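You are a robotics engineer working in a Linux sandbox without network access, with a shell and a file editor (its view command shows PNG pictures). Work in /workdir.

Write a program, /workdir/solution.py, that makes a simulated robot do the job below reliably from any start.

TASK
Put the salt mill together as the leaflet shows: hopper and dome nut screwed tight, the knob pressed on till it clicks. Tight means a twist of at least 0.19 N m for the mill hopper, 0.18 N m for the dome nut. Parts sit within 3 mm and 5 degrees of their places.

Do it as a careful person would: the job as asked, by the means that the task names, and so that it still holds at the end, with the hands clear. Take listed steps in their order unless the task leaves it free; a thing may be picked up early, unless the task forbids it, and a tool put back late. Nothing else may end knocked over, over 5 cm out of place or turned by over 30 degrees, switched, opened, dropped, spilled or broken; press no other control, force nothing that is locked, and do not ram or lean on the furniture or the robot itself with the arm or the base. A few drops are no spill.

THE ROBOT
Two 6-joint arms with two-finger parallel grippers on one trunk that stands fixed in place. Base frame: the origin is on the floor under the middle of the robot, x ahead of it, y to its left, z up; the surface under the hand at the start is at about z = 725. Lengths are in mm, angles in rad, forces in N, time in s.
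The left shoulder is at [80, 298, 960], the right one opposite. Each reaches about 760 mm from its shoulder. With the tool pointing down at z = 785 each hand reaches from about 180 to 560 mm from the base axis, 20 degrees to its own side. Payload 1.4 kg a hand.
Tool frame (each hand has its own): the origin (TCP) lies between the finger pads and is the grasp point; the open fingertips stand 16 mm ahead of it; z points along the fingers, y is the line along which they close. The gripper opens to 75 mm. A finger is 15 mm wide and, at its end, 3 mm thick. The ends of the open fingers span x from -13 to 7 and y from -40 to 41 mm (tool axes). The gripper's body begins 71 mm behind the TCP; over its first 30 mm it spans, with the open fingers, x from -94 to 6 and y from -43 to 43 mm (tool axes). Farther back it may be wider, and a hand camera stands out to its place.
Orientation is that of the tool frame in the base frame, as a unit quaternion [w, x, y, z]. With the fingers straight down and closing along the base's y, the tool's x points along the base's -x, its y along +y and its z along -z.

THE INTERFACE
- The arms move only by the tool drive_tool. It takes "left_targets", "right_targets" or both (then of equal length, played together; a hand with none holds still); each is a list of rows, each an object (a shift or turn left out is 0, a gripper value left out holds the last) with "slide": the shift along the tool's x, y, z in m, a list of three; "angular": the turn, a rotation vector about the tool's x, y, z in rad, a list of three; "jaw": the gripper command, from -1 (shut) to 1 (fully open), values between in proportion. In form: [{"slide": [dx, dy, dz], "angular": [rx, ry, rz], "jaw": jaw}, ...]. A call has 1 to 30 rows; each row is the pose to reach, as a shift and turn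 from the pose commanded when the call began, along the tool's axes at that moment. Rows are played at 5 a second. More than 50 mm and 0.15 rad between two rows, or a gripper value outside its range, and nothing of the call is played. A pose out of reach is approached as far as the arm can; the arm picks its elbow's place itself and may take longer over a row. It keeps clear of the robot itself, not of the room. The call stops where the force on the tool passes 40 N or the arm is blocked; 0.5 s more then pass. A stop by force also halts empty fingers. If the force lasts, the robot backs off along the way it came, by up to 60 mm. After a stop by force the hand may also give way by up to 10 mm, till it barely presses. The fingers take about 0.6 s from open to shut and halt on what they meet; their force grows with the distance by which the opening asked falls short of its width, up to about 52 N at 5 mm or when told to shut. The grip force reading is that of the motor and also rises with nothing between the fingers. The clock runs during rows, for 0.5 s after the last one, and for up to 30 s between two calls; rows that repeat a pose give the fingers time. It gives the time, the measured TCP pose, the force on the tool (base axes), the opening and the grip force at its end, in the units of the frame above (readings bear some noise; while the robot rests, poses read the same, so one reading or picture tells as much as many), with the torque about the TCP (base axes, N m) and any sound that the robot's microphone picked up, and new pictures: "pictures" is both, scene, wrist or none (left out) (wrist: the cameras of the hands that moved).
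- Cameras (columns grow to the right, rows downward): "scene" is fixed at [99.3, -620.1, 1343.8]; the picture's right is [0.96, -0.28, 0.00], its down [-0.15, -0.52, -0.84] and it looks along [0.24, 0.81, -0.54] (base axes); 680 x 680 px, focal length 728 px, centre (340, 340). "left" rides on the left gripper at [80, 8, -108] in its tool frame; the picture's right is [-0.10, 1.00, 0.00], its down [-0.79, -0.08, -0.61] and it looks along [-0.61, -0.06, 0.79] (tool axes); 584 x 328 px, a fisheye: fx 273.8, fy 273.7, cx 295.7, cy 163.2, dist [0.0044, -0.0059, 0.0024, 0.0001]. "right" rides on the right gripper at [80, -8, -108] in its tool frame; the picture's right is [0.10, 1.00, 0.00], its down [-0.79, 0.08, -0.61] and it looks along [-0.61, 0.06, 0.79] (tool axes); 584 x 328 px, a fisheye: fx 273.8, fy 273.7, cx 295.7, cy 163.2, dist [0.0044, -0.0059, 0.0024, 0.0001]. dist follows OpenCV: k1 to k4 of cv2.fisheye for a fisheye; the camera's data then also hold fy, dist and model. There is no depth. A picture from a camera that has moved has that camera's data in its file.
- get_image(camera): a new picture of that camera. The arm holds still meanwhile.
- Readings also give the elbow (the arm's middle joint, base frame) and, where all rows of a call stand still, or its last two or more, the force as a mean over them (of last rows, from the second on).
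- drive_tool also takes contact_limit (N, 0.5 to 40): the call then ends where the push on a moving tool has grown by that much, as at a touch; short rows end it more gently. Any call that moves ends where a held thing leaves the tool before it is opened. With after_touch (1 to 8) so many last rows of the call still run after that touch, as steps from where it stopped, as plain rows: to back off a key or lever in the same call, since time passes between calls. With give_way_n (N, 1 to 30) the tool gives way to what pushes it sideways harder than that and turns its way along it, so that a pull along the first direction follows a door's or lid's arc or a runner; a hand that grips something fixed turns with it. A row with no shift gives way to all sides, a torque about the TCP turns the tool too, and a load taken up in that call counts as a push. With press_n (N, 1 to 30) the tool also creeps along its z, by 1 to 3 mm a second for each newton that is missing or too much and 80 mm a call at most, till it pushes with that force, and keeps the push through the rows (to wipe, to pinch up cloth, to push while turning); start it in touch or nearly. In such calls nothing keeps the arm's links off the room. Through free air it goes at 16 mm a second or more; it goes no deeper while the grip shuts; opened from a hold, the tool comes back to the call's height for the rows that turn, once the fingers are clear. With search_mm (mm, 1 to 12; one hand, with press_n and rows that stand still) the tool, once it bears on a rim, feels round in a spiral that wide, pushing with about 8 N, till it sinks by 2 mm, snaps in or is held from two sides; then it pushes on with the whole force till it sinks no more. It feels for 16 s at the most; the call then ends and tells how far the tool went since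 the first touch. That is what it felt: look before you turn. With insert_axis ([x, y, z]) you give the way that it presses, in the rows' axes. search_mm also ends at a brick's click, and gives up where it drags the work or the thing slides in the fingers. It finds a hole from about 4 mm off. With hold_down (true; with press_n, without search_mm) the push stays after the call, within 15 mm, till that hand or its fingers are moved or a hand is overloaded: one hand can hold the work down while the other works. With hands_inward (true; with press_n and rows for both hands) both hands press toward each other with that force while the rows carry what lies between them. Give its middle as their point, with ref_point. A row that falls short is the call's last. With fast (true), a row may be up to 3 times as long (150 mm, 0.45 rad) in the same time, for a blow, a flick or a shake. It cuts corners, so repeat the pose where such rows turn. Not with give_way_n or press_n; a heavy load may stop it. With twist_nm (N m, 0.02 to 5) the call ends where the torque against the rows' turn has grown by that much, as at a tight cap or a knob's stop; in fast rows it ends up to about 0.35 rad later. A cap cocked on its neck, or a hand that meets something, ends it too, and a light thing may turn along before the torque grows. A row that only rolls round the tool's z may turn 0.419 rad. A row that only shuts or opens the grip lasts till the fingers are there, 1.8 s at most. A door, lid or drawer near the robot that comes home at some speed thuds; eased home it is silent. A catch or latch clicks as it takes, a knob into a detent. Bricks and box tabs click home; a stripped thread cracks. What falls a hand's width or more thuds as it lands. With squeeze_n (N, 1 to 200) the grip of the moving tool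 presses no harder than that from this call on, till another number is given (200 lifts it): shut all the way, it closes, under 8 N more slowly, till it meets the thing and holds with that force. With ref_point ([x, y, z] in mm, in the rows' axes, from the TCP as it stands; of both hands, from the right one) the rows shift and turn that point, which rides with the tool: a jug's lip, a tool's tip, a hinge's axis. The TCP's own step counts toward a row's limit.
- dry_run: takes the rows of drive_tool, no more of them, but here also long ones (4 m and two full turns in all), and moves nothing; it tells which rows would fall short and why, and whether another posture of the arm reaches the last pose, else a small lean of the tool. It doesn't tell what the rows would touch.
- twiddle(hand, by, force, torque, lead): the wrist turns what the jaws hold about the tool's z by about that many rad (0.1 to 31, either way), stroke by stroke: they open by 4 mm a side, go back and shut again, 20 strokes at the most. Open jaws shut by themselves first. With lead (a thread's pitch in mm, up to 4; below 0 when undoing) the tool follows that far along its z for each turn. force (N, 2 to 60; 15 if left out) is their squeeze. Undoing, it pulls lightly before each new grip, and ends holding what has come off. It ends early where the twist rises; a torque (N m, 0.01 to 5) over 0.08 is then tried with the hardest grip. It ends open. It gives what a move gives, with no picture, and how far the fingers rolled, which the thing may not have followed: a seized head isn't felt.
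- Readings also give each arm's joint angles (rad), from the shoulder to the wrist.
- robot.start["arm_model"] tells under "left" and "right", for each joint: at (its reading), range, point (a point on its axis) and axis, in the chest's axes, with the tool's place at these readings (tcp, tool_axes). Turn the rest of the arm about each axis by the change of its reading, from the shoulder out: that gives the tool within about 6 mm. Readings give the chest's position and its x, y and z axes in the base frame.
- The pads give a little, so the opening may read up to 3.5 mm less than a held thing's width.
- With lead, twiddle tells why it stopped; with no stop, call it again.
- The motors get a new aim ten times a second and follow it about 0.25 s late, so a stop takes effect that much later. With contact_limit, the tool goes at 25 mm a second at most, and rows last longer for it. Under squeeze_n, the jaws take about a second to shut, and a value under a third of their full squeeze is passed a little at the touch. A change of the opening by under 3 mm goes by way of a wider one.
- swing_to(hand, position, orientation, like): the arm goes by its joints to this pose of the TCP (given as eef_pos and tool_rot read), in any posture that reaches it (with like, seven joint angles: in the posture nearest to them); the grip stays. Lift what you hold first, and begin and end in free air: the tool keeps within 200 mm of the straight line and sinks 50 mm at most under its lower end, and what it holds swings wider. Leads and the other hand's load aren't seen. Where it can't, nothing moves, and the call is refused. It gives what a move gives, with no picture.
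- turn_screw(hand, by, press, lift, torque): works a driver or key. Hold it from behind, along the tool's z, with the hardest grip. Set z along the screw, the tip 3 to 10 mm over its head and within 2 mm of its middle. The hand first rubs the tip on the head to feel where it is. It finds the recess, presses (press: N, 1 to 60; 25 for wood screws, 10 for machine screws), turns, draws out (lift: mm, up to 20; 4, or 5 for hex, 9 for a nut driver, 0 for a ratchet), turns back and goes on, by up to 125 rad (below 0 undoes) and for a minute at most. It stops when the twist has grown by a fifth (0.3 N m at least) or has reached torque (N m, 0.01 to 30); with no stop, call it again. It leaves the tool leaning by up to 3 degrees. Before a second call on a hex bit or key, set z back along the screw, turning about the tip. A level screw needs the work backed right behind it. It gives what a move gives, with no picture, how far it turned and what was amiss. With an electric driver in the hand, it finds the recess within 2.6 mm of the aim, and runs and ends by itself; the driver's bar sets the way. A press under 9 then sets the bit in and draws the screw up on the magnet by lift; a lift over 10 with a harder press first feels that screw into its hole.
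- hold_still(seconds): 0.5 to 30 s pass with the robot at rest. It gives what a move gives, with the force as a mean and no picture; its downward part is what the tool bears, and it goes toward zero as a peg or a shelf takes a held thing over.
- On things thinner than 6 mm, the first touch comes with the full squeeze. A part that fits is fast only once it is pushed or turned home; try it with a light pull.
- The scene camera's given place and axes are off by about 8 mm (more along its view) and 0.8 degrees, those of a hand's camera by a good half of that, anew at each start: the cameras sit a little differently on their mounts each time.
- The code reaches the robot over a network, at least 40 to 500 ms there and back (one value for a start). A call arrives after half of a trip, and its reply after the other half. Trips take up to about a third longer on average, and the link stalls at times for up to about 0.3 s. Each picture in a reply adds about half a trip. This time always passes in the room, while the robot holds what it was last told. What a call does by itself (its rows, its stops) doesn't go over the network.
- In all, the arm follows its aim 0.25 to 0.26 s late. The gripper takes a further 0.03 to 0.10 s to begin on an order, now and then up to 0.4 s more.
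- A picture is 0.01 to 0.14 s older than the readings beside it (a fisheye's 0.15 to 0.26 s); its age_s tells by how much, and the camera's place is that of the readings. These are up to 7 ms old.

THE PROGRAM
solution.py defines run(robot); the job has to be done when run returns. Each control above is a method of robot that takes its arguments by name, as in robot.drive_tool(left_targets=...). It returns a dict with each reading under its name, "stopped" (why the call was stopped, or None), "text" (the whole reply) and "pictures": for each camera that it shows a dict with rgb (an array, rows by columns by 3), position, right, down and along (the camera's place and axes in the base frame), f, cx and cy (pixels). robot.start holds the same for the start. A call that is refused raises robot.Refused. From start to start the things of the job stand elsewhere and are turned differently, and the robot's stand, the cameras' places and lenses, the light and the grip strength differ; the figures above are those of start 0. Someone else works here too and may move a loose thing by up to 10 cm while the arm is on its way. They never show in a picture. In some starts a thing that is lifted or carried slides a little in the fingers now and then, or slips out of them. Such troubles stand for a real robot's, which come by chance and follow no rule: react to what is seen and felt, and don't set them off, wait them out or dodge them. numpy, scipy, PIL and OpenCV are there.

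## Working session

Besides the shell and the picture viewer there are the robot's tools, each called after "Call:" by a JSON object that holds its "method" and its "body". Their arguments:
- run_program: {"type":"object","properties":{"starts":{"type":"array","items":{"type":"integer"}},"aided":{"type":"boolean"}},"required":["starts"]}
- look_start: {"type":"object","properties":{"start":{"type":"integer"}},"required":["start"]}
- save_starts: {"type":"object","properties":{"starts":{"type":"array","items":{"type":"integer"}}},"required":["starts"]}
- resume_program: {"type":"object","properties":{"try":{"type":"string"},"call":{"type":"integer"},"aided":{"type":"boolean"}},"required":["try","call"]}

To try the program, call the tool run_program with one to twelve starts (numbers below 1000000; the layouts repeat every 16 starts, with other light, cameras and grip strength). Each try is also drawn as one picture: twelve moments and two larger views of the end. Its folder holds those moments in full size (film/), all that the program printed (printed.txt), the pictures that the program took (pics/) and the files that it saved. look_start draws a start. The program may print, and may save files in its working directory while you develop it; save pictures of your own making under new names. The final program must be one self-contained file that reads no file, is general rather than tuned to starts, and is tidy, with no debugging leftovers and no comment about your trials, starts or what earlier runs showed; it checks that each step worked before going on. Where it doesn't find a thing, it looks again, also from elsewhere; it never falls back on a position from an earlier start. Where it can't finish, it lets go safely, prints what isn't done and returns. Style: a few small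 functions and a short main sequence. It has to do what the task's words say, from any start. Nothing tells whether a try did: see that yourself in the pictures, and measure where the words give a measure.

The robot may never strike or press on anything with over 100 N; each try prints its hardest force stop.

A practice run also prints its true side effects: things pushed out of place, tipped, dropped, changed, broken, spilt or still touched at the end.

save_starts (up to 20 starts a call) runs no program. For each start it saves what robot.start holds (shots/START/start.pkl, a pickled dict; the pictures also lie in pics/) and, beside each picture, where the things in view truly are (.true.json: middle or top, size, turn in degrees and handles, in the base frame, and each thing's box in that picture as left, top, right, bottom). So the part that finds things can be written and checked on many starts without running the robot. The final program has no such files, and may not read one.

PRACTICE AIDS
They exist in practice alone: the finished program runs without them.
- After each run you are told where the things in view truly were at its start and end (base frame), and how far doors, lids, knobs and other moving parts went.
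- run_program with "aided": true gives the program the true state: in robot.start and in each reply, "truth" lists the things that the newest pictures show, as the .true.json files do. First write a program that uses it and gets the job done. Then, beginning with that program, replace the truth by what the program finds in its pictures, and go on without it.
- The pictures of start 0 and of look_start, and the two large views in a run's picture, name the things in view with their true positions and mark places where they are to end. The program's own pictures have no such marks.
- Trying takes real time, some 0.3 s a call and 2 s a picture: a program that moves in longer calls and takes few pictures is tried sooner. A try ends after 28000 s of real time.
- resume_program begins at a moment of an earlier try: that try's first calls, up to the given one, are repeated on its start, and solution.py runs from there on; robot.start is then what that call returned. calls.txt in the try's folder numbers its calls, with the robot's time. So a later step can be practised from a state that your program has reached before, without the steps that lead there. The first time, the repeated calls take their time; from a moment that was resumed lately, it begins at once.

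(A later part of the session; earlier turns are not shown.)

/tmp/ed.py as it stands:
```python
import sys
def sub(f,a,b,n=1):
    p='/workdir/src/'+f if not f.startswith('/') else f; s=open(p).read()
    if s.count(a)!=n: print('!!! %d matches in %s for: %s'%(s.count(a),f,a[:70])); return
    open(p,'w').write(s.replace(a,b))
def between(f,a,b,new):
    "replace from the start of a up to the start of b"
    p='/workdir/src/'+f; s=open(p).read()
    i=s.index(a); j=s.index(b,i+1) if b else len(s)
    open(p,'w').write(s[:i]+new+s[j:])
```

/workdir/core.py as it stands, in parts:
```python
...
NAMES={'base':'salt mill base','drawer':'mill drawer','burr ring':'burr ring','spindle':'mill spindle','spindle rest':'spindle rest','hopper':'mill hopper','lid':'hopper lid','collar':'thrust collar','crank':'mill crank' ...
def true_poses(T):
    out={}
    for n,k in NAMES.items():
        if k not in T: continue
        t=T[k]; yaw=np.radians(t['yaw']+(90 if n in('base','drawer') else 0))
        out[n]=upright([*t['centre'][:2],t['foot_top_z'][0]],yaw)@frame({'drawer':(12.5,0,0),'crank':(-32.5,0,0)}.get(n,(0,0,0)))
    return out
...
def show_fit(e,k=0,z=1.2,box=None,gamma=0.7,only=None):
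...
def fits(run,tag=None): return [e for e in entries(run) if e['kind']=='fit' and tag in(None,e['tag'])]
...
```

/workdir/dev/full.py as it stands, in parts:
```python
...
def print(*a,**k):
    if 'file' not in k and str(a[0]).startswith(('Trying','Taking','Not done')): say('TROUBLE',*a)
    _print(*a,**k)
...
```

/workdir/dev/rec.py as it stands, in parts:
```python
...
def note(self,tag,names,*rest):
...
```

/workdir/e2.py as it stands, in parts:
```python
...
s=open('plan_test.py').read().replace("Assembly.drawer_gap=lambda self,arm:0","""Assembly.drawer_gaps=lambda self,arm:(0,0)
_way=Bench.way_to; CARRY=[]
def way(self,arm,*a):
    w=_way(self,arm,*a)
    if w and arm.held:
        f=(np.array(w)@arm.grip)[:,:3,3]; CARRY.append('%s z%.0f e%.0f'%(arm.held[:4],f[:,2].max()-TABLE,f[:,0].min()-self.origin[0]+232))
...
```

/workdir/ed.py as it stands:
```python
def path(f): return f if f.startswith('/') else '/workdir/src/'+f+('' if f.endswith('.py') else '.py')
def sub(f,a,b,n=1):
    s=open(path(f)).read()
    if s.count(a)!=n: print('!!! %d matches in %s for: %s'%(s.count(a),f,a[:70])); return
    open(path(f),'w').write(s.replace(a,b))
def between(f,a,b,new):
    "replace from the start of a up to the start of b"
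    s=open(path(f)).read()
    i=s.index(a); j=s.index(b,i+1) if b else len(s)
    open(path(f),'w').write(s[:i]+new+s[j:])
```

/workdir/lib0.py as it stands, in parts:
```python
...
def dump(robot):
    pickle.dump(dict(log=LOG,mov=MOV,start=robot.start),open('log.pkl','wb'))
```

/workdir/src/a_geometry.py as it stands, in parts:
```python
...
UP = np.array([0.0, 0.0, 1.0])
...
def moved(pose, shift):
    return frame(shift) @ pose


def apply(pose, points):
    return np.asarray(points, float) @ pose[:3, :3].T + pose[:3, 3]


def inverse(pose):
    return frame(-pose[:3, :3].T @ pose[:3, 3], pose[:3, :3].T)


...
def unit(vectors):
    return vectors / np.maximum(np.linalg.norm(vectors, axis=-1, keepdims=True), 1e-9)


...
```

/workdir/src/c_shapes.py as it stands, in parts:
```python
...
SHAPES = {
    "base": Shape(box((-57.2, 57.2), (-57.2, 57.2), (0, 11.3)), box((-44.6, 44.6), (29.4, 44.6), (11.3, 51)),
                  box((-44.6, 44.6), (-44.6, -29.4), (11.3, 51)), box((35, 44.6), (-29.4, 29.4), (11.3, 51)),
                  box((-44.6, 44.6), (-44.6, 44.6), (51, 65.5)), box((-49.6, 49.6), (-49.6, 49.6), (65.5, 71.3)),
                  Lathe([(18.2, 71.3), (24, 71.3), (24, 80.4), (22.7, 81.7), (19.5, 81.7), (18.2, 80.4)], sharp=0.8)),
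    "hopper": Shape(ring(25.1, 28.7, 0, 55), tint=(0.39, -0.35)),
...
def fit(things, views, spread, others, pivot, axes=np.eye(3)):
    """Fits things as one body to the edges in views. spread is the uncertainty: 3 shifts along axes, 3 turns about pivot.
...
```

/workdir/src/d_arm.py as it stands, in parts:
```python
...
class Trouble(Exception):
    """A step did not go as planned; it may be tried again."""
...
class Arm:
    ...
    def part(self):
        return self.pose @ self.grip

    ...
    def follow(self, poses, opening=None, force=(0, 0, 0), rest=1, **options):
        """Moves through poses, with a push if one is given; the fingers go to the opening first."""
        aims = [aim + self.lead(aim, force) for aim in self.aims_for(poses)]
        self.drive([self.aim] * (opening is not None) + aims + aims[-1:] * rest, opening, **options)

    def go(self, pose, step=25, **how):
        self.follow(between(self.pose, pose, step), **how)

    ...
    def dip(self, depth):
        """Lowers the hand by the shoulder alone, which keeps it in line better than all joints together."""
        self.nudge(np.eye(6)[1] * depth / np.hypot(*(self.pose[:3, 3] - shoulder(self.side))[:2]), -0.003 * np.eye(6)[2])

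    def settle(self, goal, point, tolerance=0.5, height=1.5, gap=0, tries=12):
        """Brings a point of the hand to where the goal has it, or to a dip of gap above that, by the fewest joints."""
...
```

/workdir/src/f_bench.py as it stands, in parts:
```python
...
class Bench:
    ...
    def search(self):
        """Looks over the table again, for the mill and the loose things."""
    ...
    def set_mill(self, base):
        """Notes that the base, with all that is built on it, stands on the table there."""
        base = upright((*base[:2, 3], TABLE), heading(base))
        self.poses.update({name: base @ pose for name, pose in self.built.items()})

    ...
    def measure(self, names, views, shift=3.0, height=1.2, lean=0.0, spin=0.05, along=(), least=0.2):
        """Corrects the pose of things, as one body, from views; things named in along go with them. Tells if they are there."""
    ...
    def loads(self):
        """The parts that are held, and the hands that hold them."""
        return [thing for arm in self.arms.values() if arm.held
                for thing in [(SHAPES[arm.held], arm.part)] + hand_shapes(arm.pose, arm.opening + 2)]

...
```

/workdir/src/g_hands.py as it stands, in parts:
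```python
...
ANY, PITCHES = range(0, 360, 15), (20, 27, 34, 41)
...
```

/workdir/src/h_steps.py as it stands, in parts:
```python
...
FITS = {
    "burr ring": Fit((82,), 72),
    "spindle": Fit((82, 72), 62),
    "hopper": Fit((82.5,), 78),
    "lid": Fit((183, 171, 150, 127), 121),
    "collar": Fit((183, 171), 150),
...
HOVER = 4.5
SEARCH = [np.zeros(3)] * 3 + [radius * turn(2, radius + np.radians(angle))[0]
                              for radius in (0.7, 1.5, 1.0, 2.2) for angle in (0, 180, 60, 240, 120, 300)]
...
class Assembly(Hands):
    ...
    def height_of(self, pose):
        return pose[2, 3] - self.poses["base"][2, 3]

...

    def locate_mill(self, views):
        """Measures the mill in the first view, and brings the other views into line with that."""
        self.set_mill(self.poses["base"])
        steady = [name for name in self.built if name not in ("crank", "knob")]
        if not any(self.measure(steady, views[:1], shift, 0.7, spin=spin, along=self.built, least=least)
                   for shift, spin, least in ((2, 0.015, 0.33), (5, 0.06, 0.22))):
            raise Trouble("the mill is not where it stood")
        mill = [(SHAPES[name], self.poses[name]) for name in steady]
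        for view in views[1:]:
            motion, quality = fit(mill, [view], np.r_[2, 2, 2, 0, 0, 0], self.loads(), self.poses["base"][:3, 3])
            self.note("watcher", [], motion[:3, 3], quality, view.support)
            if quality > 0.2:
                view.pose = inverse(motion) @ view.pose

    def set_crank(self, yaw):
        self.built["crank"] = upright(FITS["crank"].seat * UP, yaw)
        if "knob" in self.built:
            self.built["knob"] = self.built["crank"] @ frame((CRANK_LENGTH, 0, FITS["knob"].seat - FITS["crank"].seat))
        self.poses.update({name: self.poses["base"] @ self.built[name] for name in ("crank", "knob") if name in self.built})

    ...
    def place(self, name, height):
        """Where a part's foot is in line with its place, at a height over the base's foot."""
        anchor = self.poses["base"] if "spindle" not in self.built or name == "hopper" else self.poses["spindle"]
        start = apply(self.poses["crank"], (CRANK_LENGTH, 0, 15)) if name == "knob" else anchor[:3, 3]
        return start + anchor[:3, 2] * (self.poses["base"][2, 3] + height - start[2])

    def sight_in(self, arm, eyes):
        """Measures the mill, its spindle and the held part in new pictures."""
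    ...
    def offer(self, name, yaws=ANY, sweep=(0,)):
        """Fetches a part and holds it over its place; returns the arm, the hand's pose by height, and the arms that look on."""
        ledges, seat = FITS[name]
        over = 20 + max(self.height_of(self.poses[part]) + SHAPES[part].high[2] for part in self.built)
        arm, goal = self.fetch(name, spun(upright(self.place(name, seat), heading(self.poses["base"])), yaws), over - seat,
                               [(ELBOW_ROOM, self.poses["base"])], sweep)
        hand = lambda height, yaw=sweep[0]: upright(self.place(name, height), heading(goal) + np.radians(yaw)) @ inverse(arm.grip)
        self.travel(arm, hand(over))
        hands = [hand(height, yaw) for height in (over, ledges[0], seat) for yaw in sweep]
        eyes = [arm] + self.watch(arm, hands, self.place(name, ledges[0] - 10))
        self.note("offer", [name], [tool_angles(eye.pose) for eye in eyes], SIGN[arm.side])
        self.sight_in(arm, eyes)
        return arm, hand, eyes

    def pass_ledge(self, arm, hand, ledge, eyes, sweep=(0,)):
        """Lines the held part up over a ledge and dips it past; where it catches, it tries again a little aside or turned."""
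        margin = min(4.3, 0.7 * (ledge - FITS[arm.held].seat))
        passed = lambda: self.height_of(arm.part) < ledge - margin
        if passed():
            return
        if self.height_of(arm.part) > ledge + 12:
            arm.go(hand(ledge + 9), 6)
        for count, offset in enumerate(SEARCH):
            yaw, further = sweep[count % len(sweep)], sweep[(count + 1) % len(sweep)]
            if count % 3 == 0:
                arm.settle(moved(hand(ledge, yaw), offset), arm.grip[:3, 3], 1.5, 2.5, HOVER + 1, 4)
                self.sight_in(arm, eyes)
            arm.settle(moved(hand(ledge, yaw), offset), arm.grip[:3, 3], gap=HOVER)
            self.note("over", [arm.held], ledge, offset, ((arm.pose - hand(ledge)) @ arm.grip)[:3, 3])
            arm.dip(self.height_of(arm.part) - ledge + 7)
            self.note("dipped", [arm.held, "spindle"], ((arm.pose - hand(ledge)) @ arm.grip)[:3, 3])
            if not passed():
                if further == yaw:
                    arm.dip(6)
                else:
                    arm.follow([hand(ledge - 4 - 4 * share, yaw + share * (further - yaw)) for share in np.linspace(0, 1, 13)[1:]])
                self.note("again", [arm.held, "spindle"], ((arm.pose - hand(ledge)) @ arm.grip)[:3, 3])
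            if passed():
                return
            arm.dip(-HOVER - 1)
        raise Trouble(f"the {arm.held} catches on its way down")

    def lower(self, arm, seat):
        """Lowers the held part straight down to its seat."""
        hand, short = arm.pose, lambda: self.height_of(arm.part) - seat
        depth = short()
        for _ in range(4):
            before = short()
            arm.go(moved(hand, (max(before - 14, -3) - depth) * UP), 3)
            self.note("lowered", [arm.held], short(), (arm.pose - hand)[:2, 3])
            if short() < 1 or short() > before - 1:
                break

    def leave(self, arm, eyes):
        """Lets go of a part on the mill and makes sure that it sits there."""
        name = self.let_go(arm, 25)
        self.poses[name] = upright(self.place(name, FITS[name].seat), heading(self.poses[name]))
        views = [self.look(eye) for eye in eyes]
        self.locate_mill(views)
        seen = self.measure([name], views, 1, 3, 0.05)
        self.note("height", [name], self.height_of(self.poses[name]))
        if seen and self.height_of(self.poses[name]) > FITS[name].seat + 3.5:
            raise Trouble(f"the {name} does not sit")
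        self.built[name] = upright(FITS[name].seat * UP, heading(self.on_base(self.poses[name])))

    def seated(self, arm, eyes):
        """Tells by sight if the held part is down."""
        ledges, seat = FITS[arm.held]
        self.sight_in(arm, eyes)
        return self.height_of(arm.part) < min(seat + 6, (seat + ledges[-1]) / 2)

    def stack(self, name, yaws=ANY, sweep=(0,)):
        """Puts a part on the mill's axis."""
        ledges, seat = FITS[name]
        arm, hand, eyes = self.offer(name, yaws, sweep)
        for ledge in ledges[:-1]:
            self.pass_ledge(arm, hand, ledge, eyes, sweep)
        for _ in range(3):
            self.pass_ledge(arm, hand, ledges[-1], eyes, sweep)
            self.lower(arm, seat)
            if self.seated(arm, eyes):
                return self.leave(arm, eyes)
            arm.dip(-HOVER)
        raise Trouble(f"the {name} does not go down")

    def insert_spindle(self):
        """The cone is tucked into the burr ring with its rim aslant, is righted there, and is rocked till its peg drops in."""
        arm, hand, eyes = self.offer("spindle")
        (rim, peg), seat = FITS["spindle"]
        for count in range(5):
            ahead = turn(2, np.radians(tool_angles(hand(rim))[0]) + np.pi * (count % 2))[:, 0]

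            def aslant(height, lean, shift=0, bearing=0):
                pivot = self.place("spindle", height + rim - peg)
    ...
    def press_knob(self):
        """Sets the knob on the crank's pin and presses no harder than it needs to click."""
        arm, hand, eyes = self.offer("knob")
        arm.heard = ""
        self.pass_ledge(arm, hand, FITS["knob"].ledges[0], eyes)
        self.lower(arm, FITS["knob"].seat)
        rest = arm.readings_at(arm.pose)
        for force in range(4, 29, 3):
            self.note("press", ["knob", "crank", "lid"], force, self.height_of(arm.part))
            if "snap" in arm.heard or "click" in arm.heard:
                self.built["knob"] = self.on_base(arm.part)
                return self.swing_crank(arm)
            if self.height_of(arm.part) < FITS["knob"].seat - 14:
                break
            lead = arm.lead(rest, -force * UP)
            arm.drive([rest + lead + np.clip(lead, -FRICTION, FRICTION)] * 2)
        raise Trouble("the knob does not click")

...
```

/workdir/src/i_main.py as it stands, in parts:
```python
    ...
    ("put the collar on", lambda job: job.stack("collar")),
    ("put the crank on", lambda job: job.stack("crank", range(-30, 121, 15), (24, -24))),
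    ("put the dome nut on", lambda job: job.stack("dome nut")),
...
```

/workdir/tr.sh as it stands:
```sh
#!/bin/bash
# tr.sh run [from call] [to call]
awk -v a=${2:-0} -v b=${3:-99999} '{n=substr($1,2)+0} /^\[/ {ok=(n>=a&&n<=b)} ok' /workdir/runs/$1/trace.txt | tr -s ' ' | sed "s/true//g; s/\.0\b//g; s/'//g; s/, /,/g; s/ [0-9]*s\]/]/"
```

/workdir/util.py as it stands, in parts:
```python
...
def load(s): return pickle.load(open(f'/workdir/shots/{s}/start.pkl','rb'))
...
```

```bash
cd /workdir; cat > e3.py <<'EOF'
from ed import *
between('h_steps','    def locate_mill(','    def set_crank(','''    def locate_mill(self, views):
        """Measures the mill in the first view that shows it, and brings the other views into line with that."""
        self.set_mill(self.poses["base"])
        steady = [name for name in self.built if name not in ("crank", "knob")]
        first = next((view for view, (shift, spin, least) in product(views, ((2, 0.015, 0.33), (5, 0.06, 0.22)))
                      if self.measure(steady, [view], shift, 0.7, spin=spin, along=self.built, least=least)), None)
        if not first:
            raise Trouble("the mill is not where it stood")
        mill = [(SHAPES[name], self.poses[name]) for name in steady]
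        for view in views[views.index(first) + 1:]:
            motion, quality = fit(mill, [view], np.r_[2, 2, 2, 0, 0, 0], self.loads(), self.poses["base"][:3, 3])
            self.note("watcher", [], motion[:3, 3], quality, view.support)
            if quality > 0.2:
                view.pose = inverse(motion) @ view.pose

''')
between('h_steps','    def pass_ledge(','    def lower(','''    def ledge_under(self, arm):
        """The highest ledge that the held part has not passed, if there is one."""
        ledges, seat = FITS[arm.held]
        return next((ledge for ledge in ledges if self.height_of(arm.part) > ledge - min(4.3, 0.7 * (ledge - seat))), None)

    def pass_ledges(self, arm, hand, eyes, sweep=(0,)):
        """Lines the held part up over each ledge and dips it past; where it catches, it tries again a little aside or turned."""
        tried = []
        while ledge := self.ledge_under(arm):
            count, k = tried.count(ledge), np.argmin([np.linalg.norm((hand(ledge, yaw) - arm.pose)[:3, :3]) for yaw in sweep])
            if count == len(SEARCH):
                raise Trouble(f"the {arm.held} catches on its way down")
            if self.height_of(arm.part) > ledge + 12:
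                arm.go(hand(ledge + 9, sweep[k]), 6)
            elif count:
                arm.dip(-HOVER - 1)
            if count % 3 == 0 or ledge != tried[-1]:
                arm.settle(moved(hand(ledge, sweep[k]), SEARCH[count]), arm.grip[:3, 3], 1.5, 2.5, HOVER + 1, 4)
                self.sight_in(arm, eyes)
            arm.settle(moved(hand(ledge, sweep[k]), SEARCH[count]), arm.grip[:3, 3], gap=HOVER)
            self.note("over", [arm.held], ledge, SEARCH[count], ((arm.pose - hand(ledge)) @ arm.grip)[:3, 3])
            arm.dip(min(self.height_of(arm.part) - ledge + 7, 15))
            self.note("dipped", [arm.held, "spindle"], ((arm.pose - hand(ledge)) @ arm.grip)[:3, 3])
            if self.ledge_under(arm) == ledge == FITS[arm.held].ledges[-1] and len(sweep) > 1:
                arm.follow([hand(*stage) for stage in np.linspace((ledge - 4, sweep[k]), (ledge - 8, sweep[k - 1]), 13)[1:]])
                self.note("again", [arm.held, "spindle"], ((arm.pose - hand(ledge)) @ arm.grip)[:3, 3])
            elif self.ledge_under(arm) == ledge:
                arm.dip(6)
                self.note("again", [arm.held, "spindle"], ((arm.pose - hand(ledge)) @ arm.grip)[:3, 3])
            tried.append(ledge)

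''')
sub('h_steps','''        seen = self.measure([name], views, 1, 3, 0.05)
        self.note("height", [name], self.height_of(self.poses[name]))
        if seen and self.height_of(self.poses[name]) > FITS[name].seat + 3.5:
''','''        if not self.measure([name], views, 1, 3, 0.05):
            del self.poses[name]
            raise Trouble(f"the {name} has not stayed on the mill")
        self.note("height", [name], self.height_of(self.poses[name]))
        if self.height_of(self.poses[name]) > FITS[name].seat + 3.5:
''')
sub('h_steps','''        self.sight_in(arm, eyes)
        return self.height_of(arm.part) < min(seat + 6''','''        self.sight_in(arm, eyes)
        if np.linalg.norm((arm.part[:3, 3] - self.place(arm.held, seat))[:2]) > 8:
            raise Trouble(f"the {arm.held} has gone down beside its place")
        return self.height_of(arm.part) < min(seat + 6''')
between('h_steps','    def stack(','    def insert_spindle(','''    def stack(self, name, yaws=ANY, sweep=(0,)):
        """Puts a part on the mill's axis, with one of the headings yaws; one that must be turned to fit is swept to and fro."""
        arm, hand, eyes = self.offer(name, yaws, sweep)
        for _ in range(3):
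            self.pass_ledges(arm, hand, eyes, sweep)
            self.lower(arm, FITS[name].seat)
            if self.seated(arm, eyes):
                return self.leave(arm, eyes)
            arm.dip(-HOVER / 2)
        raise Trouble(f"the {name} does not go down")

''')
sub('h_steps','self.pass_ledge(arm, hand, FITS["knob"].ledges[0], eyes)','self.pass_ledges(arm, hand, eyes)')
sub('i_main','(24, -24))','(24, 0, -24))')
EOF
python3 e3.py; timeout 300 ./py plan_test.py "[0,11]"; grep -h -A3 "lowered \['" runs/025_*/trace.txt | grep lowered | awk '{print $4,$5}' | head -0; for p in "burr ring" spindle hopper lid collar crank "dome nut"; do echo -n "$p: "; grep -h "lowered \['$p" runs/02[45]_*/trace.txt | sed "s/.*'\] //" | python3 -c "
import sys,re
v=[eval(re.search(r'\[.*?\]',l)[0]) for l in sys.stdin]; print(sorted(round((a*a+b*b)**.5,1) for a,b in v)[-6:])"; done
```

```text
0  ASIDE dome:l0 draw:l3 ASIDE cran:r1 ASIDE dome:l0 base:r0 burr:l0 spin:l0 hopp:l0 arc140 lid:r0 coll:l0 cran:l3 dome:l0 arc140 knob:r2 | 267 calls 701s cpu 37
11  ASIDE knob:l0 draw:l1 ASIDE burr:l2 base:l0 burr:r0 spin:l0 hopp:l0 arc140 lid:r0 coll:r2 cran:r1 dome:l0 arc140 knob:r1 | 259 calls 683s cpu 32
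burr ring: [1.1, 1.1, 1.2, 1.3, 1.3, 1.3]
spindle: [1.2, 1.2, 1.3, 1.4, 1.4, 1.5]
hopper: [0.3, 0.3, 0.3, 0.4, 0.4, 0.5]
lid: [0.3, 0.3, 0.4, 0.4, 0.6, 0.9]
collar: [1.8, 1.9, 2.0, 2.1, 2.2, 2.9]
crank: [2.2, 2.5, 2.5, 2.7, 3.7, 4.7]
dome nut: [0.3, 0.3, 0.4, 0.6, 0.6, 0.6]
```

```bash
cd /workdir; cat core.py; ./tr.sh 025_start58 420 456 | cut -c1-180
```

```text
from util import *
import time,sys,glob
exec(''.join(open(f).read() for f in sorted(glob.glob('/workdir/src/[a-y]_*.py'))))
np.set_printoptions(precision=2,suppress=True,linewidth=200)
def draw(v,pts_list,z,box=None,col=(0,255,0),gamma=1.0):
    u0,v0,u1,v1=box or (0,0,584,328)
    im=cv2.warpAffine(v.rgb,np.array([[z,0,-z*u0],[0,z,-z*v0]],float),(int(z*(u1-u0)),int(z*(v1-v0))),flags=cv2.INTER_CUBIC)
    if gamma!=1: im=(255*(im/255)**gamma).astype(np.uint8)
    for P in pts_list:
        for p in (v.pixels(np.asarray(P,float))-[u0,v0])*z: cv2.circle(im,tuple(int(round(x*16)) for x in p),10,col,-1,cv2.LINE_AA,4)
    return im
def side_view(v,c,w,z0,z1,s=5,gamma=0.8):
    "rectify onto the vertical plane through c that faces the camera; grid in mm"
    d=unit(np.r_[c[:2]-v.pose[:2,3],0]); r=np.cross(d,UP)
    a,b=np.meshgrid(np.arange(-w*s,w*s)/s,z1-np.arange((z1-z0)*s)/s)
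    P=np.r_[c[:2],0]+a[...,None]*r+b[...,None]*UP; uv=v.pixels(P).astype(np.float32)
    return (255*(cv2.remap(v.rgb,uv[...,0],uv[...,1],cv2.INTER_CUBIC)/255)**gamma).astype(np.uint8)
def top_view(v,c,w,s=5,yaw=0,gamma=0.8):
    a,b=np.meshgrid(np.arange(-w*s,w*s)/s,np.arange(-w*s,w*s)/s)
    P=apply(upright(c,yaw),np.stack([-b,-a,0*a],-1)); uv=v.pixels(P).astype(np.float32)
    return (255*(cv2.remap(v.rgb,uv[...,0],uv[...,1],cv2.INTER_CUBIC)/255)**gamma).astype(np.uint8)
def plane_view(v,o,ea,eb,a0,a1,b0,b1,s,gamma=0.8,tick=10,lines=False):
    a,b=np.meshgrid(a0+np.arange(int((a1-a0)*s))/s,b1-np.arange(int((b1-b0)*s))/s)
    uv=v.pixels(np.asarray(o,float)+a[...,None]*np.asarray(ea)+b[...,None]*np.asarray(eb)).astype(np.float32)
    im=(255*(cv2.remap(v.rgb,uv[...,0],uv[...,1],cv2.INTER_CUBIC)/255)**gamma).astype(np.uint8)
    A=range(int(np.ceil(a0/tick))*tick,int(a1)+1,tick); B=range(int(np.ceil(b0/tick))*tick,int(b1)+1,tick)
    for x in A:
        for y in B: cv2.circle(im,(int(round((x-a0)*s)),int(round((b1-y)*s))),1,(0,255,0),-1)
        if x%(2*tick)==0: cv2.putText(im,str(x),(int((x-a0)*s)-8,12),0,0.38,(0,0,255))
    for y in B:
        if y%(2*tick)==0: cv2.putText(im,str(y),(2,int((b1-y)*s)+4),0,0.38,(0,0,255))
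    return im
NAMES={'base':'salt mill base','drawer':'mill drawer','burr ring':'burr ring','spindle':'mill spindle','spindle rest':'spindle rest','hopper':'mill hopper','lid':'hopper lid','collar':'thrust collar','crank':'mill crank','dome nut':'dome nut','knob':'crank knob'}
def true_poses(T):
    out={}
    for n,k in NAMES.items():
        if k not in T: continue
        t=T[k]; yaw=np.radians(t['yaw']+(90 if n in('base','drawer') else 0))
        out[n]=upright([*t['centre'][:2],t['foot_top_z'][0]],yaw)@frame({'drawer':(12.5,0,0),'crank':(-32.5,0,0)}.get(n,(0,0,0)))
    return out
def crop(v,shape,pose,others=(),n=200,gamma=0.8):
    P,px,_=outline([(shape,pose)],v,list(others))
    if not len(P): return np.zeros((n,n,3),np.uint8)
    c=(px.max(0)+px.min(0))/2; r=(px.max(0)-px.min(0)).max()/2*1.2+4
    return cv2.resize(draw(v,[P],n/2/r,(c[0]-r,c[1]-r,c[0]+r,c[1]+r),gamma=gamma),(n,n))
def log(run): return pickle.load(open(f'/workdir/runs/{run}/log.pkl','rb'))
def all_truth(D,upto=None):
    T={}
    for r in [D['start']]+[c[2] for c in D['calls'][:upto]]:
        for t in r.get('truth') or []: T[t['name']]=t
    return T
def views_of(D,tags):
    return [View(n['side'],D['calls'][n['call']-1][2]['pictures'][n['side']],n['opening'],n.get('lag',-np.sign(n['aim']-n['q'])*BACKLASH),np.eye(4)) for n in D['notes'] if n['tag'] in tags]
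def entries(run):
    out=[]; f=open(f'/workdir/runs/{run}/log.pkl','rb')
    while True:
        try: out.append(pickle.load(f))
        except EOFError: return out
def fat(d):
    v=View.__new__(View); v.__dict__.update(d); v.tones=cv2.GaussianBlur(np.sqrt(v.rgb.astype(np.float32)+10),(0,0),0.6); v.free=v.free_of_hand(); return v
def show_fit(e,k=0,z=1.2,box=None,gamma=0.7,only=None):
    v=fat(e['views'][k]); th=[(SHAPES[n],e['motion']@p) for n,p in e['poses'].items()]
    oth=[(SHAPES[n],p) for n,p in e['all'].items() if n not in e['poses']]
    P,px,_=outline(th,v,oth)
    if box=='auto' and len(P):
        c=(px.max(0)+px.min(0))/2; r=(px.max(0)-px.min(0)).max()/2*1.25+6; z0=z; z=z0/2/r
        return cv2.resize(draw(v,[P],z,(c[0]-r,c[1]-r,c[0]+r,c[1]+r),gamma=gamma),(z0,z0))
    if box=='auto': return np.zeros((z,z,3),np.uint8)
    return draw(v,[P],z,box,gamma=gamma)
def fits(run,tag=None): return [e for e in entries(run) if e['kind']=='fit' and tag in(None,e['tag'])]
def pics_of(run):
    "views rebuilt from a run's pictures"
    E=[e for e in entries(run) if e['kind']=='call']; out=[]; op={'left':75,'right':75}
    files=[f for f in sorted(glob.glob(f'/workdir/runs/{run}/pics/*.json')) if 'true' not in f and '/000_' not in f]
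    for e in E:
        for s in op: op[s]=e['reply'].get(s+'_grip_width',op[s])
        if e['name']=='get_image':
            f=files[len(out)]; p=json.load(open(f)); p=p.get('camera',p) if isinstance(p.get('camera'),dict) else p; p['rgb']=np.ascontiguousarray(cv2.imread(f[:-4]+'png')[...,::-1])
            out.append((e['n'],e['kw']['camera'],p,op[e['kw']['camera']]))
    return out
def fake_arm(side):
    a=Arm.__new__(Arm); a.side=side; a.stand=np.eye(4); a.errors=USUAL_ERRORS; a.play=np.zeros(6); a.lag=np.zeros(6); a.held=None; a.sag=np.zeros(6); a.friction=FRICTION; a.opening=75; a.q=joints_for(side,mirrored(side,300,350,1020,0,10,0)); return a
def fake_bench():
    b=Assembly.__new__(Assembly); b.arms={s:fake_arm(s) for s in SIGN}; b.poses={}; b.room=[(TRUNK,np.eye(4))]; b.built=['base']; b.note=lambda *a:None; return b
def survey_of(run):
    views=[View(s,p,op,np.zeros(6),np.eye(4)) for n,s,p,op in pics_of(run)[:22]]
    b=fake_bench(); b.find_base(views); b.origin=b.poses['base'][:2,3]
    return b,views
def load_ck(run,n):
    d=pickle.load(open(f'/workdir/runs/{run}/ck_{n}.pkl','rb')); b=fake_bench(); b.__dict__.update(d['bench']); b.sight=Sight.__new__(Sight); b.sight.__dict__.update(d['sight'])
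    b.room=[(TRUNK,np.eye(4)),(SURROUNDINGS,frame((*b.origin,TABLE)))]
    for s,x in d['arms'].items(): b.arms[s].__dict__.update(x); b.arms[s].hold=x.get('hold') and Grip(*x['hold'])
    return b
def qof(r,side): return joints_read(side,r)
def joint_log(run,aim0=None):
    "per call: n, side, aims (rows), q before, q after"
    aim=dict(aim0 or {}); q={}; out=[]
    for e in entries(run):
        if e['kind']!='call' or 'left_eef_pos' not in e['reply']: continue
        r=e['reply']; new={s:qof(r,s) for s in SIGN}
        if e['name']=='swing_to':
            s=e['kw']['hand']; aim[s]=joints_for(s,frame(e['kw']['position'],Rotation.from_quat(np.roll(e['kw']['orientation'],-1)).as_matrix()))
        for s in SIGN:
            if e['name']=='drive_tool' and s+'_targets' in e['kw'] and s in aim:
                P=chain(s,aim[s])[6]; A=[joints_for(s,P@frame(np.array(w['slide'])*1000,rot(w['angular']))) for w in e['kw'][s+'_targets']]
                out.append(dict(n=e['n'],side=s,aim0=aim[s],aims=np.array(A),q0=q.get(s),q=new[s],t=r['time_s'],e=e)); aim[s]=A[-1]
        q=new
    return out
def edge_score(shape,sets,reach=2):
    "mean edge strength at the outline, slightly smoothed along the normal"
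    tot=n=0
    for pose,views,others in sets:
        for v in views:
            P,px,nr=outline([(shape,pose)],v,others)
            if len(P):
                s=edge_strength(v,px,nr,reach); m=s.shape[1]//2
                tot+=(s[:,m]*0.5+(s[:,m-1]+s[:,m+1])*0.25-0.5*(s[:,0]+s[:,-1])).sum(); n+=len(P)
    return tot/max(n,1)
def tune(make,par,sets,spread,rounds=2,steps=(-2,-1.3,-.8,-.4,0,.4,.8,1.3,2),only=None):
    for r in range(rounds):
        sh=make(**par); qs=[]
        for s in sets:
            m,q=fit([(sh,s[0])],s[1],spread,s[2],s[0][:3,3]); s[0]=m@s[0]; qs.append(q)
        print('round',r,'q',np.round(qs,2),'z',np.round([s[0][2,3] for s in sets],1))
        for k in only or par:
            sc=np.array([edge_score(make(**{**par,k:par[k]+d}),sets) for d in steps]); i=sc.argmax(); d=steps[i]
            if 0<i<len(steps)-1:
                c=np.polyfit(steps[i-1:i+2],sc[i-1:i+2],2); d=-c[1]/2/c[0]
            par[k]=round(par[k]+d,2); print(' %s=%.1f(%.0f)'%(k,par[k],1e3*(sc.max()-np.median(sc))),end='')
        print(); steps=tuple(x*0.6 for x in steps)
    return par
[420] measure dome nut 1 q0.72 d [ 0.7 -0.7 -0.3] r [ 0. -0. -0.] at [338.3 9.3 724.7] -0 sup [93] ([340,16] y13 t0 z725)
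[426] grip dome nut 1 q0.68 d [ 3.6 -2.2 -2.3] r [ 1.1 2.2 -0. ] at [341.6 7.1 721.7] 0 sup [72] ([340,17] y13 t0 z725)
[429] offer [dome nut] [[-32,29.4,0.1],[43.3,32.8,0.3]] -1 ([449,22] y10 t2 z927)
[431] measure base 7 q0.54 d [-1.1 -1.5 0.3] r [0. 0. 1.] at [449.8 8.7 725.3] -2 sup [182] ([452,18] y-90 t0 z725)
[431] watcher [] [-1.2,0.7,0.4] 0.542 105
[431] measure spindle 1 q0.48 d [-0. -0.1 0.1] r [-0.1 0.2 0. ] at [449.8 8.6 787.4] -31 sup [182,105] ([453,18] y-120 t0 z787)
[431] grip dome nut 1 q0.87 d [-0.2 0.1 0.8] r [-1.9 -2.2 0. ] at [451.4 9.9 923.8] -2 sup [182,105] ([449,22] y10 t2 z926)
[435] measure base 7 q0.54 d [ 0. -0.2 0.2] r [0. 0. 0.6] at [449.9 8.5 725.2] -1 sup [184] ([452,18] y-90 t0 z725)
[435] watcher [] [-1.2,1,0.3] 0.543 90
[435] measure spindle 1 q0.53 d [-0. -0. -0.1] r [0.1 0.2 0. ] at [449.8 8.5 787.2] -30 sup [184,90] ([453,18] y-120 t0 z787)
[435] grip dome nut 1 q0.62 d [ 0.5 -0.3 -0.3] r [ 0.6 -0.1 0. ] at [451.6 6.6 914.1] -3 sup [184,90] ([450,18] y10 t0 z918)
[438] over [dome nut] 182.7 [0,0,0] [0.5,-0.6,5.9] ([449,18] y10 t0 z917)
[439] dipped [dome nut,spindle] [0.6,-0.6,-2.8] ([449,18] y10 t1 z908) ([453,17] y-120 t1 z787)
[440] again [dome nut,spindle] [0.7,-0.6,-2.9] ([449,18] y10 t1 z908) ([453,17] y-120 t1 z787)
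[443] over [dome nut] 182.7 [0,0,0] [0.2,-0.3,3.1] ([449,18] y10 t0 z914)
[444] dipped [dome nut,spindle] [0.3,-0.3,-3] ([448,19] y10 t1 z908) ([453,18] y-120 t0 z787)
[445] again [dome nut,spindle] [0.1,-0.2,-3.3] ([449,18] y10 t1 z908) ([453,18] y-120 t0 z787)
[448] over [dome nut] 182.7 [0,0,0] [0,0,4.1] ([448,19] y10 t0 z915)
[449] dipped [dome nut,spindle] [-0.2,0.3,-2.9] ([448,19] y10 t1 z908) ([453,18] y-120 t0 z787)
[450] again [dome nut,spindle] [0.2,-0,-3.1] ([449,19] y10 t1 z908) ([453,18] y-120 t0 z787)
[454] measure base 7 q0.54 d [ 0.3 -0.1 -0.2] r [0. 0. 0.1] at [450.2 8.4 724.8] -1 sup [181] ([452,18] y-90 t0 z725)
[454] watcher [] [-1.3,1.1,0.8] 0.559 107
[454] measure spindle 1 q0.61 d [ 0.1 0. -0. ] r [ 0.2 0.2 -0. ] at [450.3 8.4 786.8] -30 sup [181,107] ([453,18] y-120 t0 z787)
[454] grip dome nut 1 q0.66 d [-0.9 0.6 0.5] r [0.6 1.1 0. ] at [449.9 6.7 911.1] -2 sup [181,107] ([449,18] y10 t0 z916)
```

```bash
cd /workdir; cat > t.py <<'EOF'
from core import *
F=[e for e in fits('025_start58','grip') if e['names']==['dome nut']][:5]
rows=[]
for k in (0,1):
    rows.append(np.hstack([show_fit(e,k,260,'auto') if k<len(e['views']) else np.zeros((260,260,3),np.uint8) for e in F]))
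cv2.imwrite('v/a.png',np.vstack(rows)[...,::-1])
for e in F: print(e['n'],[ (np.linalg.norm(v['pose'][:3,3]-e['poses']['dome nut'][:3,3]).round(),unit(v['pose'][:3,3]-e['poses']['dome nut'][:3,3])) for v in e['views']])
EOF
./py t.py
```

```text
426 [(np.float64(138.0), array([-0.68,  0.47,  0.56]))]
431 [(np.float64(143.0), array([-0.68,  0.51,  0.52])), (np.float64(192.0), array([-0.07, -1.  ,  0.06]))]
435 [(np.float64(142.0), array([-0.67,  0.5 ,  0.55])), (np.float64(189.0), array([-0.07, -0.99,  0.1 ]))]
454 [(np.float64(143.0), array([-0.67,  0.5 ,  0.55])), (np.float64(187.0), array([-0.06, -0.99,  0.12]))]
473 [(np.float64(141.0), array([-0.68,  0.51,  0.54])), (np.float64(188.0), array([-0.05, -0.99,  0.1 ]))]
```

View /workdir/v/a.png

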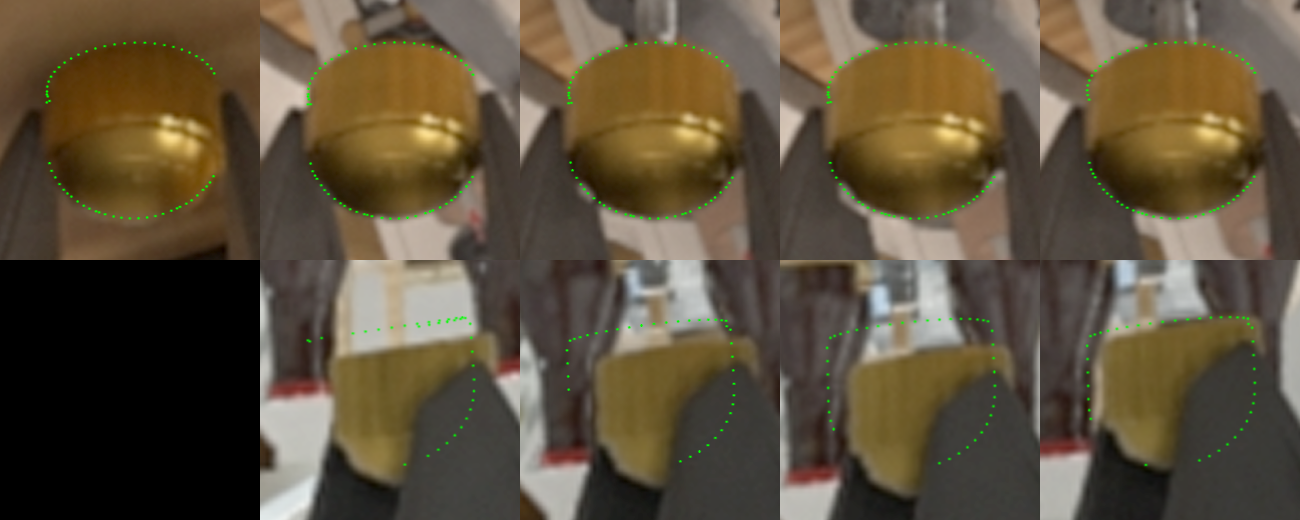

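```bash
cd /workdir; cat > bias.py <<'EOF'
from core import *
import collections
R=collections.defaultdict(list); keep=collections.defaultdict(list)
for d in sorted(glob.glob('runs/02[345]_*')):
    seen=collections.Counter()
    for e in fits(d[5:],'grip'):
        n=e['names'][0]; T=true_poses(e['truth']); v=e['views']
        new=e['motion']@e['poses'][n]; eye=v[0]['pose'][:3,3]; h=unit((new[:3,3]-eye)*[1,1,0]); side=np.cross(UP,h)
        if len(v)==1:
            dd=new[:3,3]-e['poses'][n][:3,3]; R[n,'pick'].append((dd@h,dd@side,dd[2],new[2,3]-725-6*(n=='spindle')))
        else:
            seen[n]+=1
            if seen[n]>2 or 'base' not in T or n not in T: continue
            t=e['truth'][NAMES[n]]; mid=apply(new,(0,0,SHAPES[n].middle[2])); tm=np.array(t['centre'],float)
            if n=='crank': mid=apply(new,(32.5,0,10))
            err=(mid-e['all']['base'][:3,3])-(tm-T['base'][:3,3])
            R[n,'two%d'%seen[n]].append((err@h,err@side,err[2],e['q'])); keep[n].append({k:e[k] for k in ('views','poses','motion','all','truth','n')}|{'run':d})
for k in sorted(R):
    a=np.array(R[k]); print(k,len(a),'med',np.median(a,0),'sd',a.std(0),'max',np.abs(a-np.median(a,0)).max(0))
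for n in ('dome nut','knob','hopper','lid'): pickle.dump(keep[n],open('/tmp/keep_%s.pkl'%n[:3],'wb'))
EOF
./py bias.py
```

```text
('base', 'pick') 23 med [-0.13  0.17  0.13  0.1 ] sd [0.82 0.64 0.61 0.44] max [1.66 1.67 1.71 0.93]
('burr ring', 'pick') 29 med [ 0.53 -0.03  1.24 -0.73] sd [1.07 0.28 1.22 0.73] max [2.24 0.6  3.42 1.8 ]
('burr ring', 'two1') 23 med [ 0.52  0.31 -0.54  0.65] sd [0.59 0.35 0.53 0.05] max [1.01 0.91 0.96 0.11]
('burr ring', 'two2') 23 med [ 0.6  -0.01 -0.58  0.65] sd [0.53 0.33 0.6  0.05] max [1.64 0.9  1.59 0.13]
('collar', 'pick') 28 med [ 1.2   0.01 -0.25 -1.53] sd [0.46 0.27 0.5  0.53] max [0.99 0.61 1.12 1.57]
('collar', 'two1') 23 med [ 0.73  0.21 -0.37  0.83] sd [0.64 0.38 0.54 0.04] max [1.44 0.93 0.87 0.08]
('collar', 'two2') 23 med [ 0.22  0.28 -0.72  0.79] sd [0.51 0.53 0.81 0.04] max [1.22 1.55 2.17 0.09]
('crank', 'pick') 39 med [ 0.46 -0.05  0.76  1.07] sd [1.53 0.41 1.35 1.57] max [5.79 1.13 6.63 8.53]
('crank', 'two1') 23 med [-0.99  0.36  2.14  0.58] sd [1.3  1.   0.61 0.05] max [2.97 2.68 1.4  0.1 ]
('crank', 'two2') 23 med [-1.11 -0.1   1.63  0.54] sd [1.28 1.04 0.69 0.04] max [3.07 2.15 1.9  0.1 ]
('dome nut', 'pick') 29 med [ 1.67 -0.01 -1.3  -1.86] sd [1.07 0.33 1.21 1.18] max [2.55 0.76 2.29 2.3 ]
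('dome nut', 'two1') 23 med [ 0.3   0.46 -0.14  0.77] sd [1.2  0.57 1.03 0.07] max [4.54 1.46 3.37 0.16]
('dome nut', 'two2') 23 med [ 0.21  0.05 -0.47  0.74] sd [1.05 0.55 0.98 0.07] max [3.89 1.02 3.7  0.12]
('drawer', 'pick') 198 med [ 0.21 -0.01  0.2  20.26] sd [ 0.78  0.3   0.72 10.21] max [ 2.56  1.46  2.31 21.6 ]
('hopper', 'pick') 31 med [ 1.35 -0.23  1.01 -1.46] sd [1.   0.31 0.92 0.55] max [2.31 0.63 2.28 1.6 ]
('hopper', 'two1') 23 med [ 2.87  0.19 -1.75  0.7 ] sd [1.16 0.73 0.75 0.05] max [2.6  1.98 1.5  0.1 ]
('hopper', 'two2') 23 med [ 0.85  0.28 -1.15  0.65] sd [1.03 0.51 0.58 0.06] max [2.63 1.2  1.21 0.2 ]
('knob', 'pick') 37 med [ 1.58 -0.04 -0.61 -0.82] sd [ 1.8   0.53  1.2  37.28] max [  7.88   1.21   2.43 164.96]
('knob', 'two1') 22 med [-0.27  0.91  1.2   0.72] sd [1.38 1.11 0.6  0.08] max [3.12 3.58 1.99 0.16]
('knob', 'two2') 22 med [-0.8   0.73  1.15  0.76] sd [1.26 0.9  1.36 0.07] max [3.61 1.83 4.5  0.15]
('lid', 'pick') 35 med [ 1.45 -0.06 -0.8  -1.5 ] sd [1.2  0.35 0.93 0.87] max [4.11 0.94 3.01 2.66]
('lid', 'two1') 23 med [0.48 0.11 0.11 0.57] sd [0.89 0.5  0.9  0.04] max [3.02 1.16 2.95 0.1 ]
('lid', 'two2') 23 med [0.3  0.01 0.33 0.59] sd [0.53 0.53 0.94 0.03] max [1.05 1.35 2.9  0.06]
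('spindle', 'pick') 23 med [ 0.17 -0.32  2.83  0.63] sd [2.35 0.42 1.97 1.6 ] max [9.61 1.13 5.13 4.67]
('spindle', 'two1') 23 med [-0.08  0.43  1.09  0.58] sd [1.22 0.47 1.32 0.06] max [2.71 1.09 3.85 0.15]
('spindle', 'two2') 23 med [1.32 0.53 1.19 0.53] sd [1.59 0.46 2.18 0.05] max [3.91 1.02 4.94 0.11]
```

```bash
cd /workdir; cat > t.py <<'EOF'
from core import *
import collections
S=collections.defaultdict(collections.Counter)
for f in glob.glob('shots/*/pics/*.true.json'):
    X=json.load(open(f)); X=X['things'] if isinstance(X,dict) and 'things' in X else X
    for t in X:
        if t['name'] in NAMES.values(): S[t['name']][str(t['size'])]+=1
for k,v in S.items(): print(k,v.most_common(4))
print(X[0])
EOF
./py t.py
```

```text
mill drawer [('[70.0, 103.0, 42.0]', 48)]
burr ring [('[36.0, 36.0, 20.0]', 48)]
mill spindle [('[24.0, 24.0, 121.0]', 48)]
hopper lid [('[58.0, 58.0, 24.0]', 48)]
thrust collar [('[34.0, 34.0, 9.0]', 48)]
mill crank [('[90.0, 25.0, 20.0]', 48)]
mill hopper [('[58.0, 58.0, 55.0]', 48)]
dome nut [('[26.0, 26.0, 20.0]', 48)]
crank knob [('[29.0, 29.0, 34.0]', 48)]
salt mill base [('[116.0, 116.0, 82.0]', 48)]
spindle rest [('[60.0, 60.0, 16.0]', 39)]
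{'name': 'mill drawer', 'centre': [468.0, 88.0, 746.0], 'size': [70.0, 103.0, 42.0], 'yaw': 14.0, 'tilt': 0, 'foot_top_z': [725.0, 767.0], 'box': [244, 116, 310, 174]}
```

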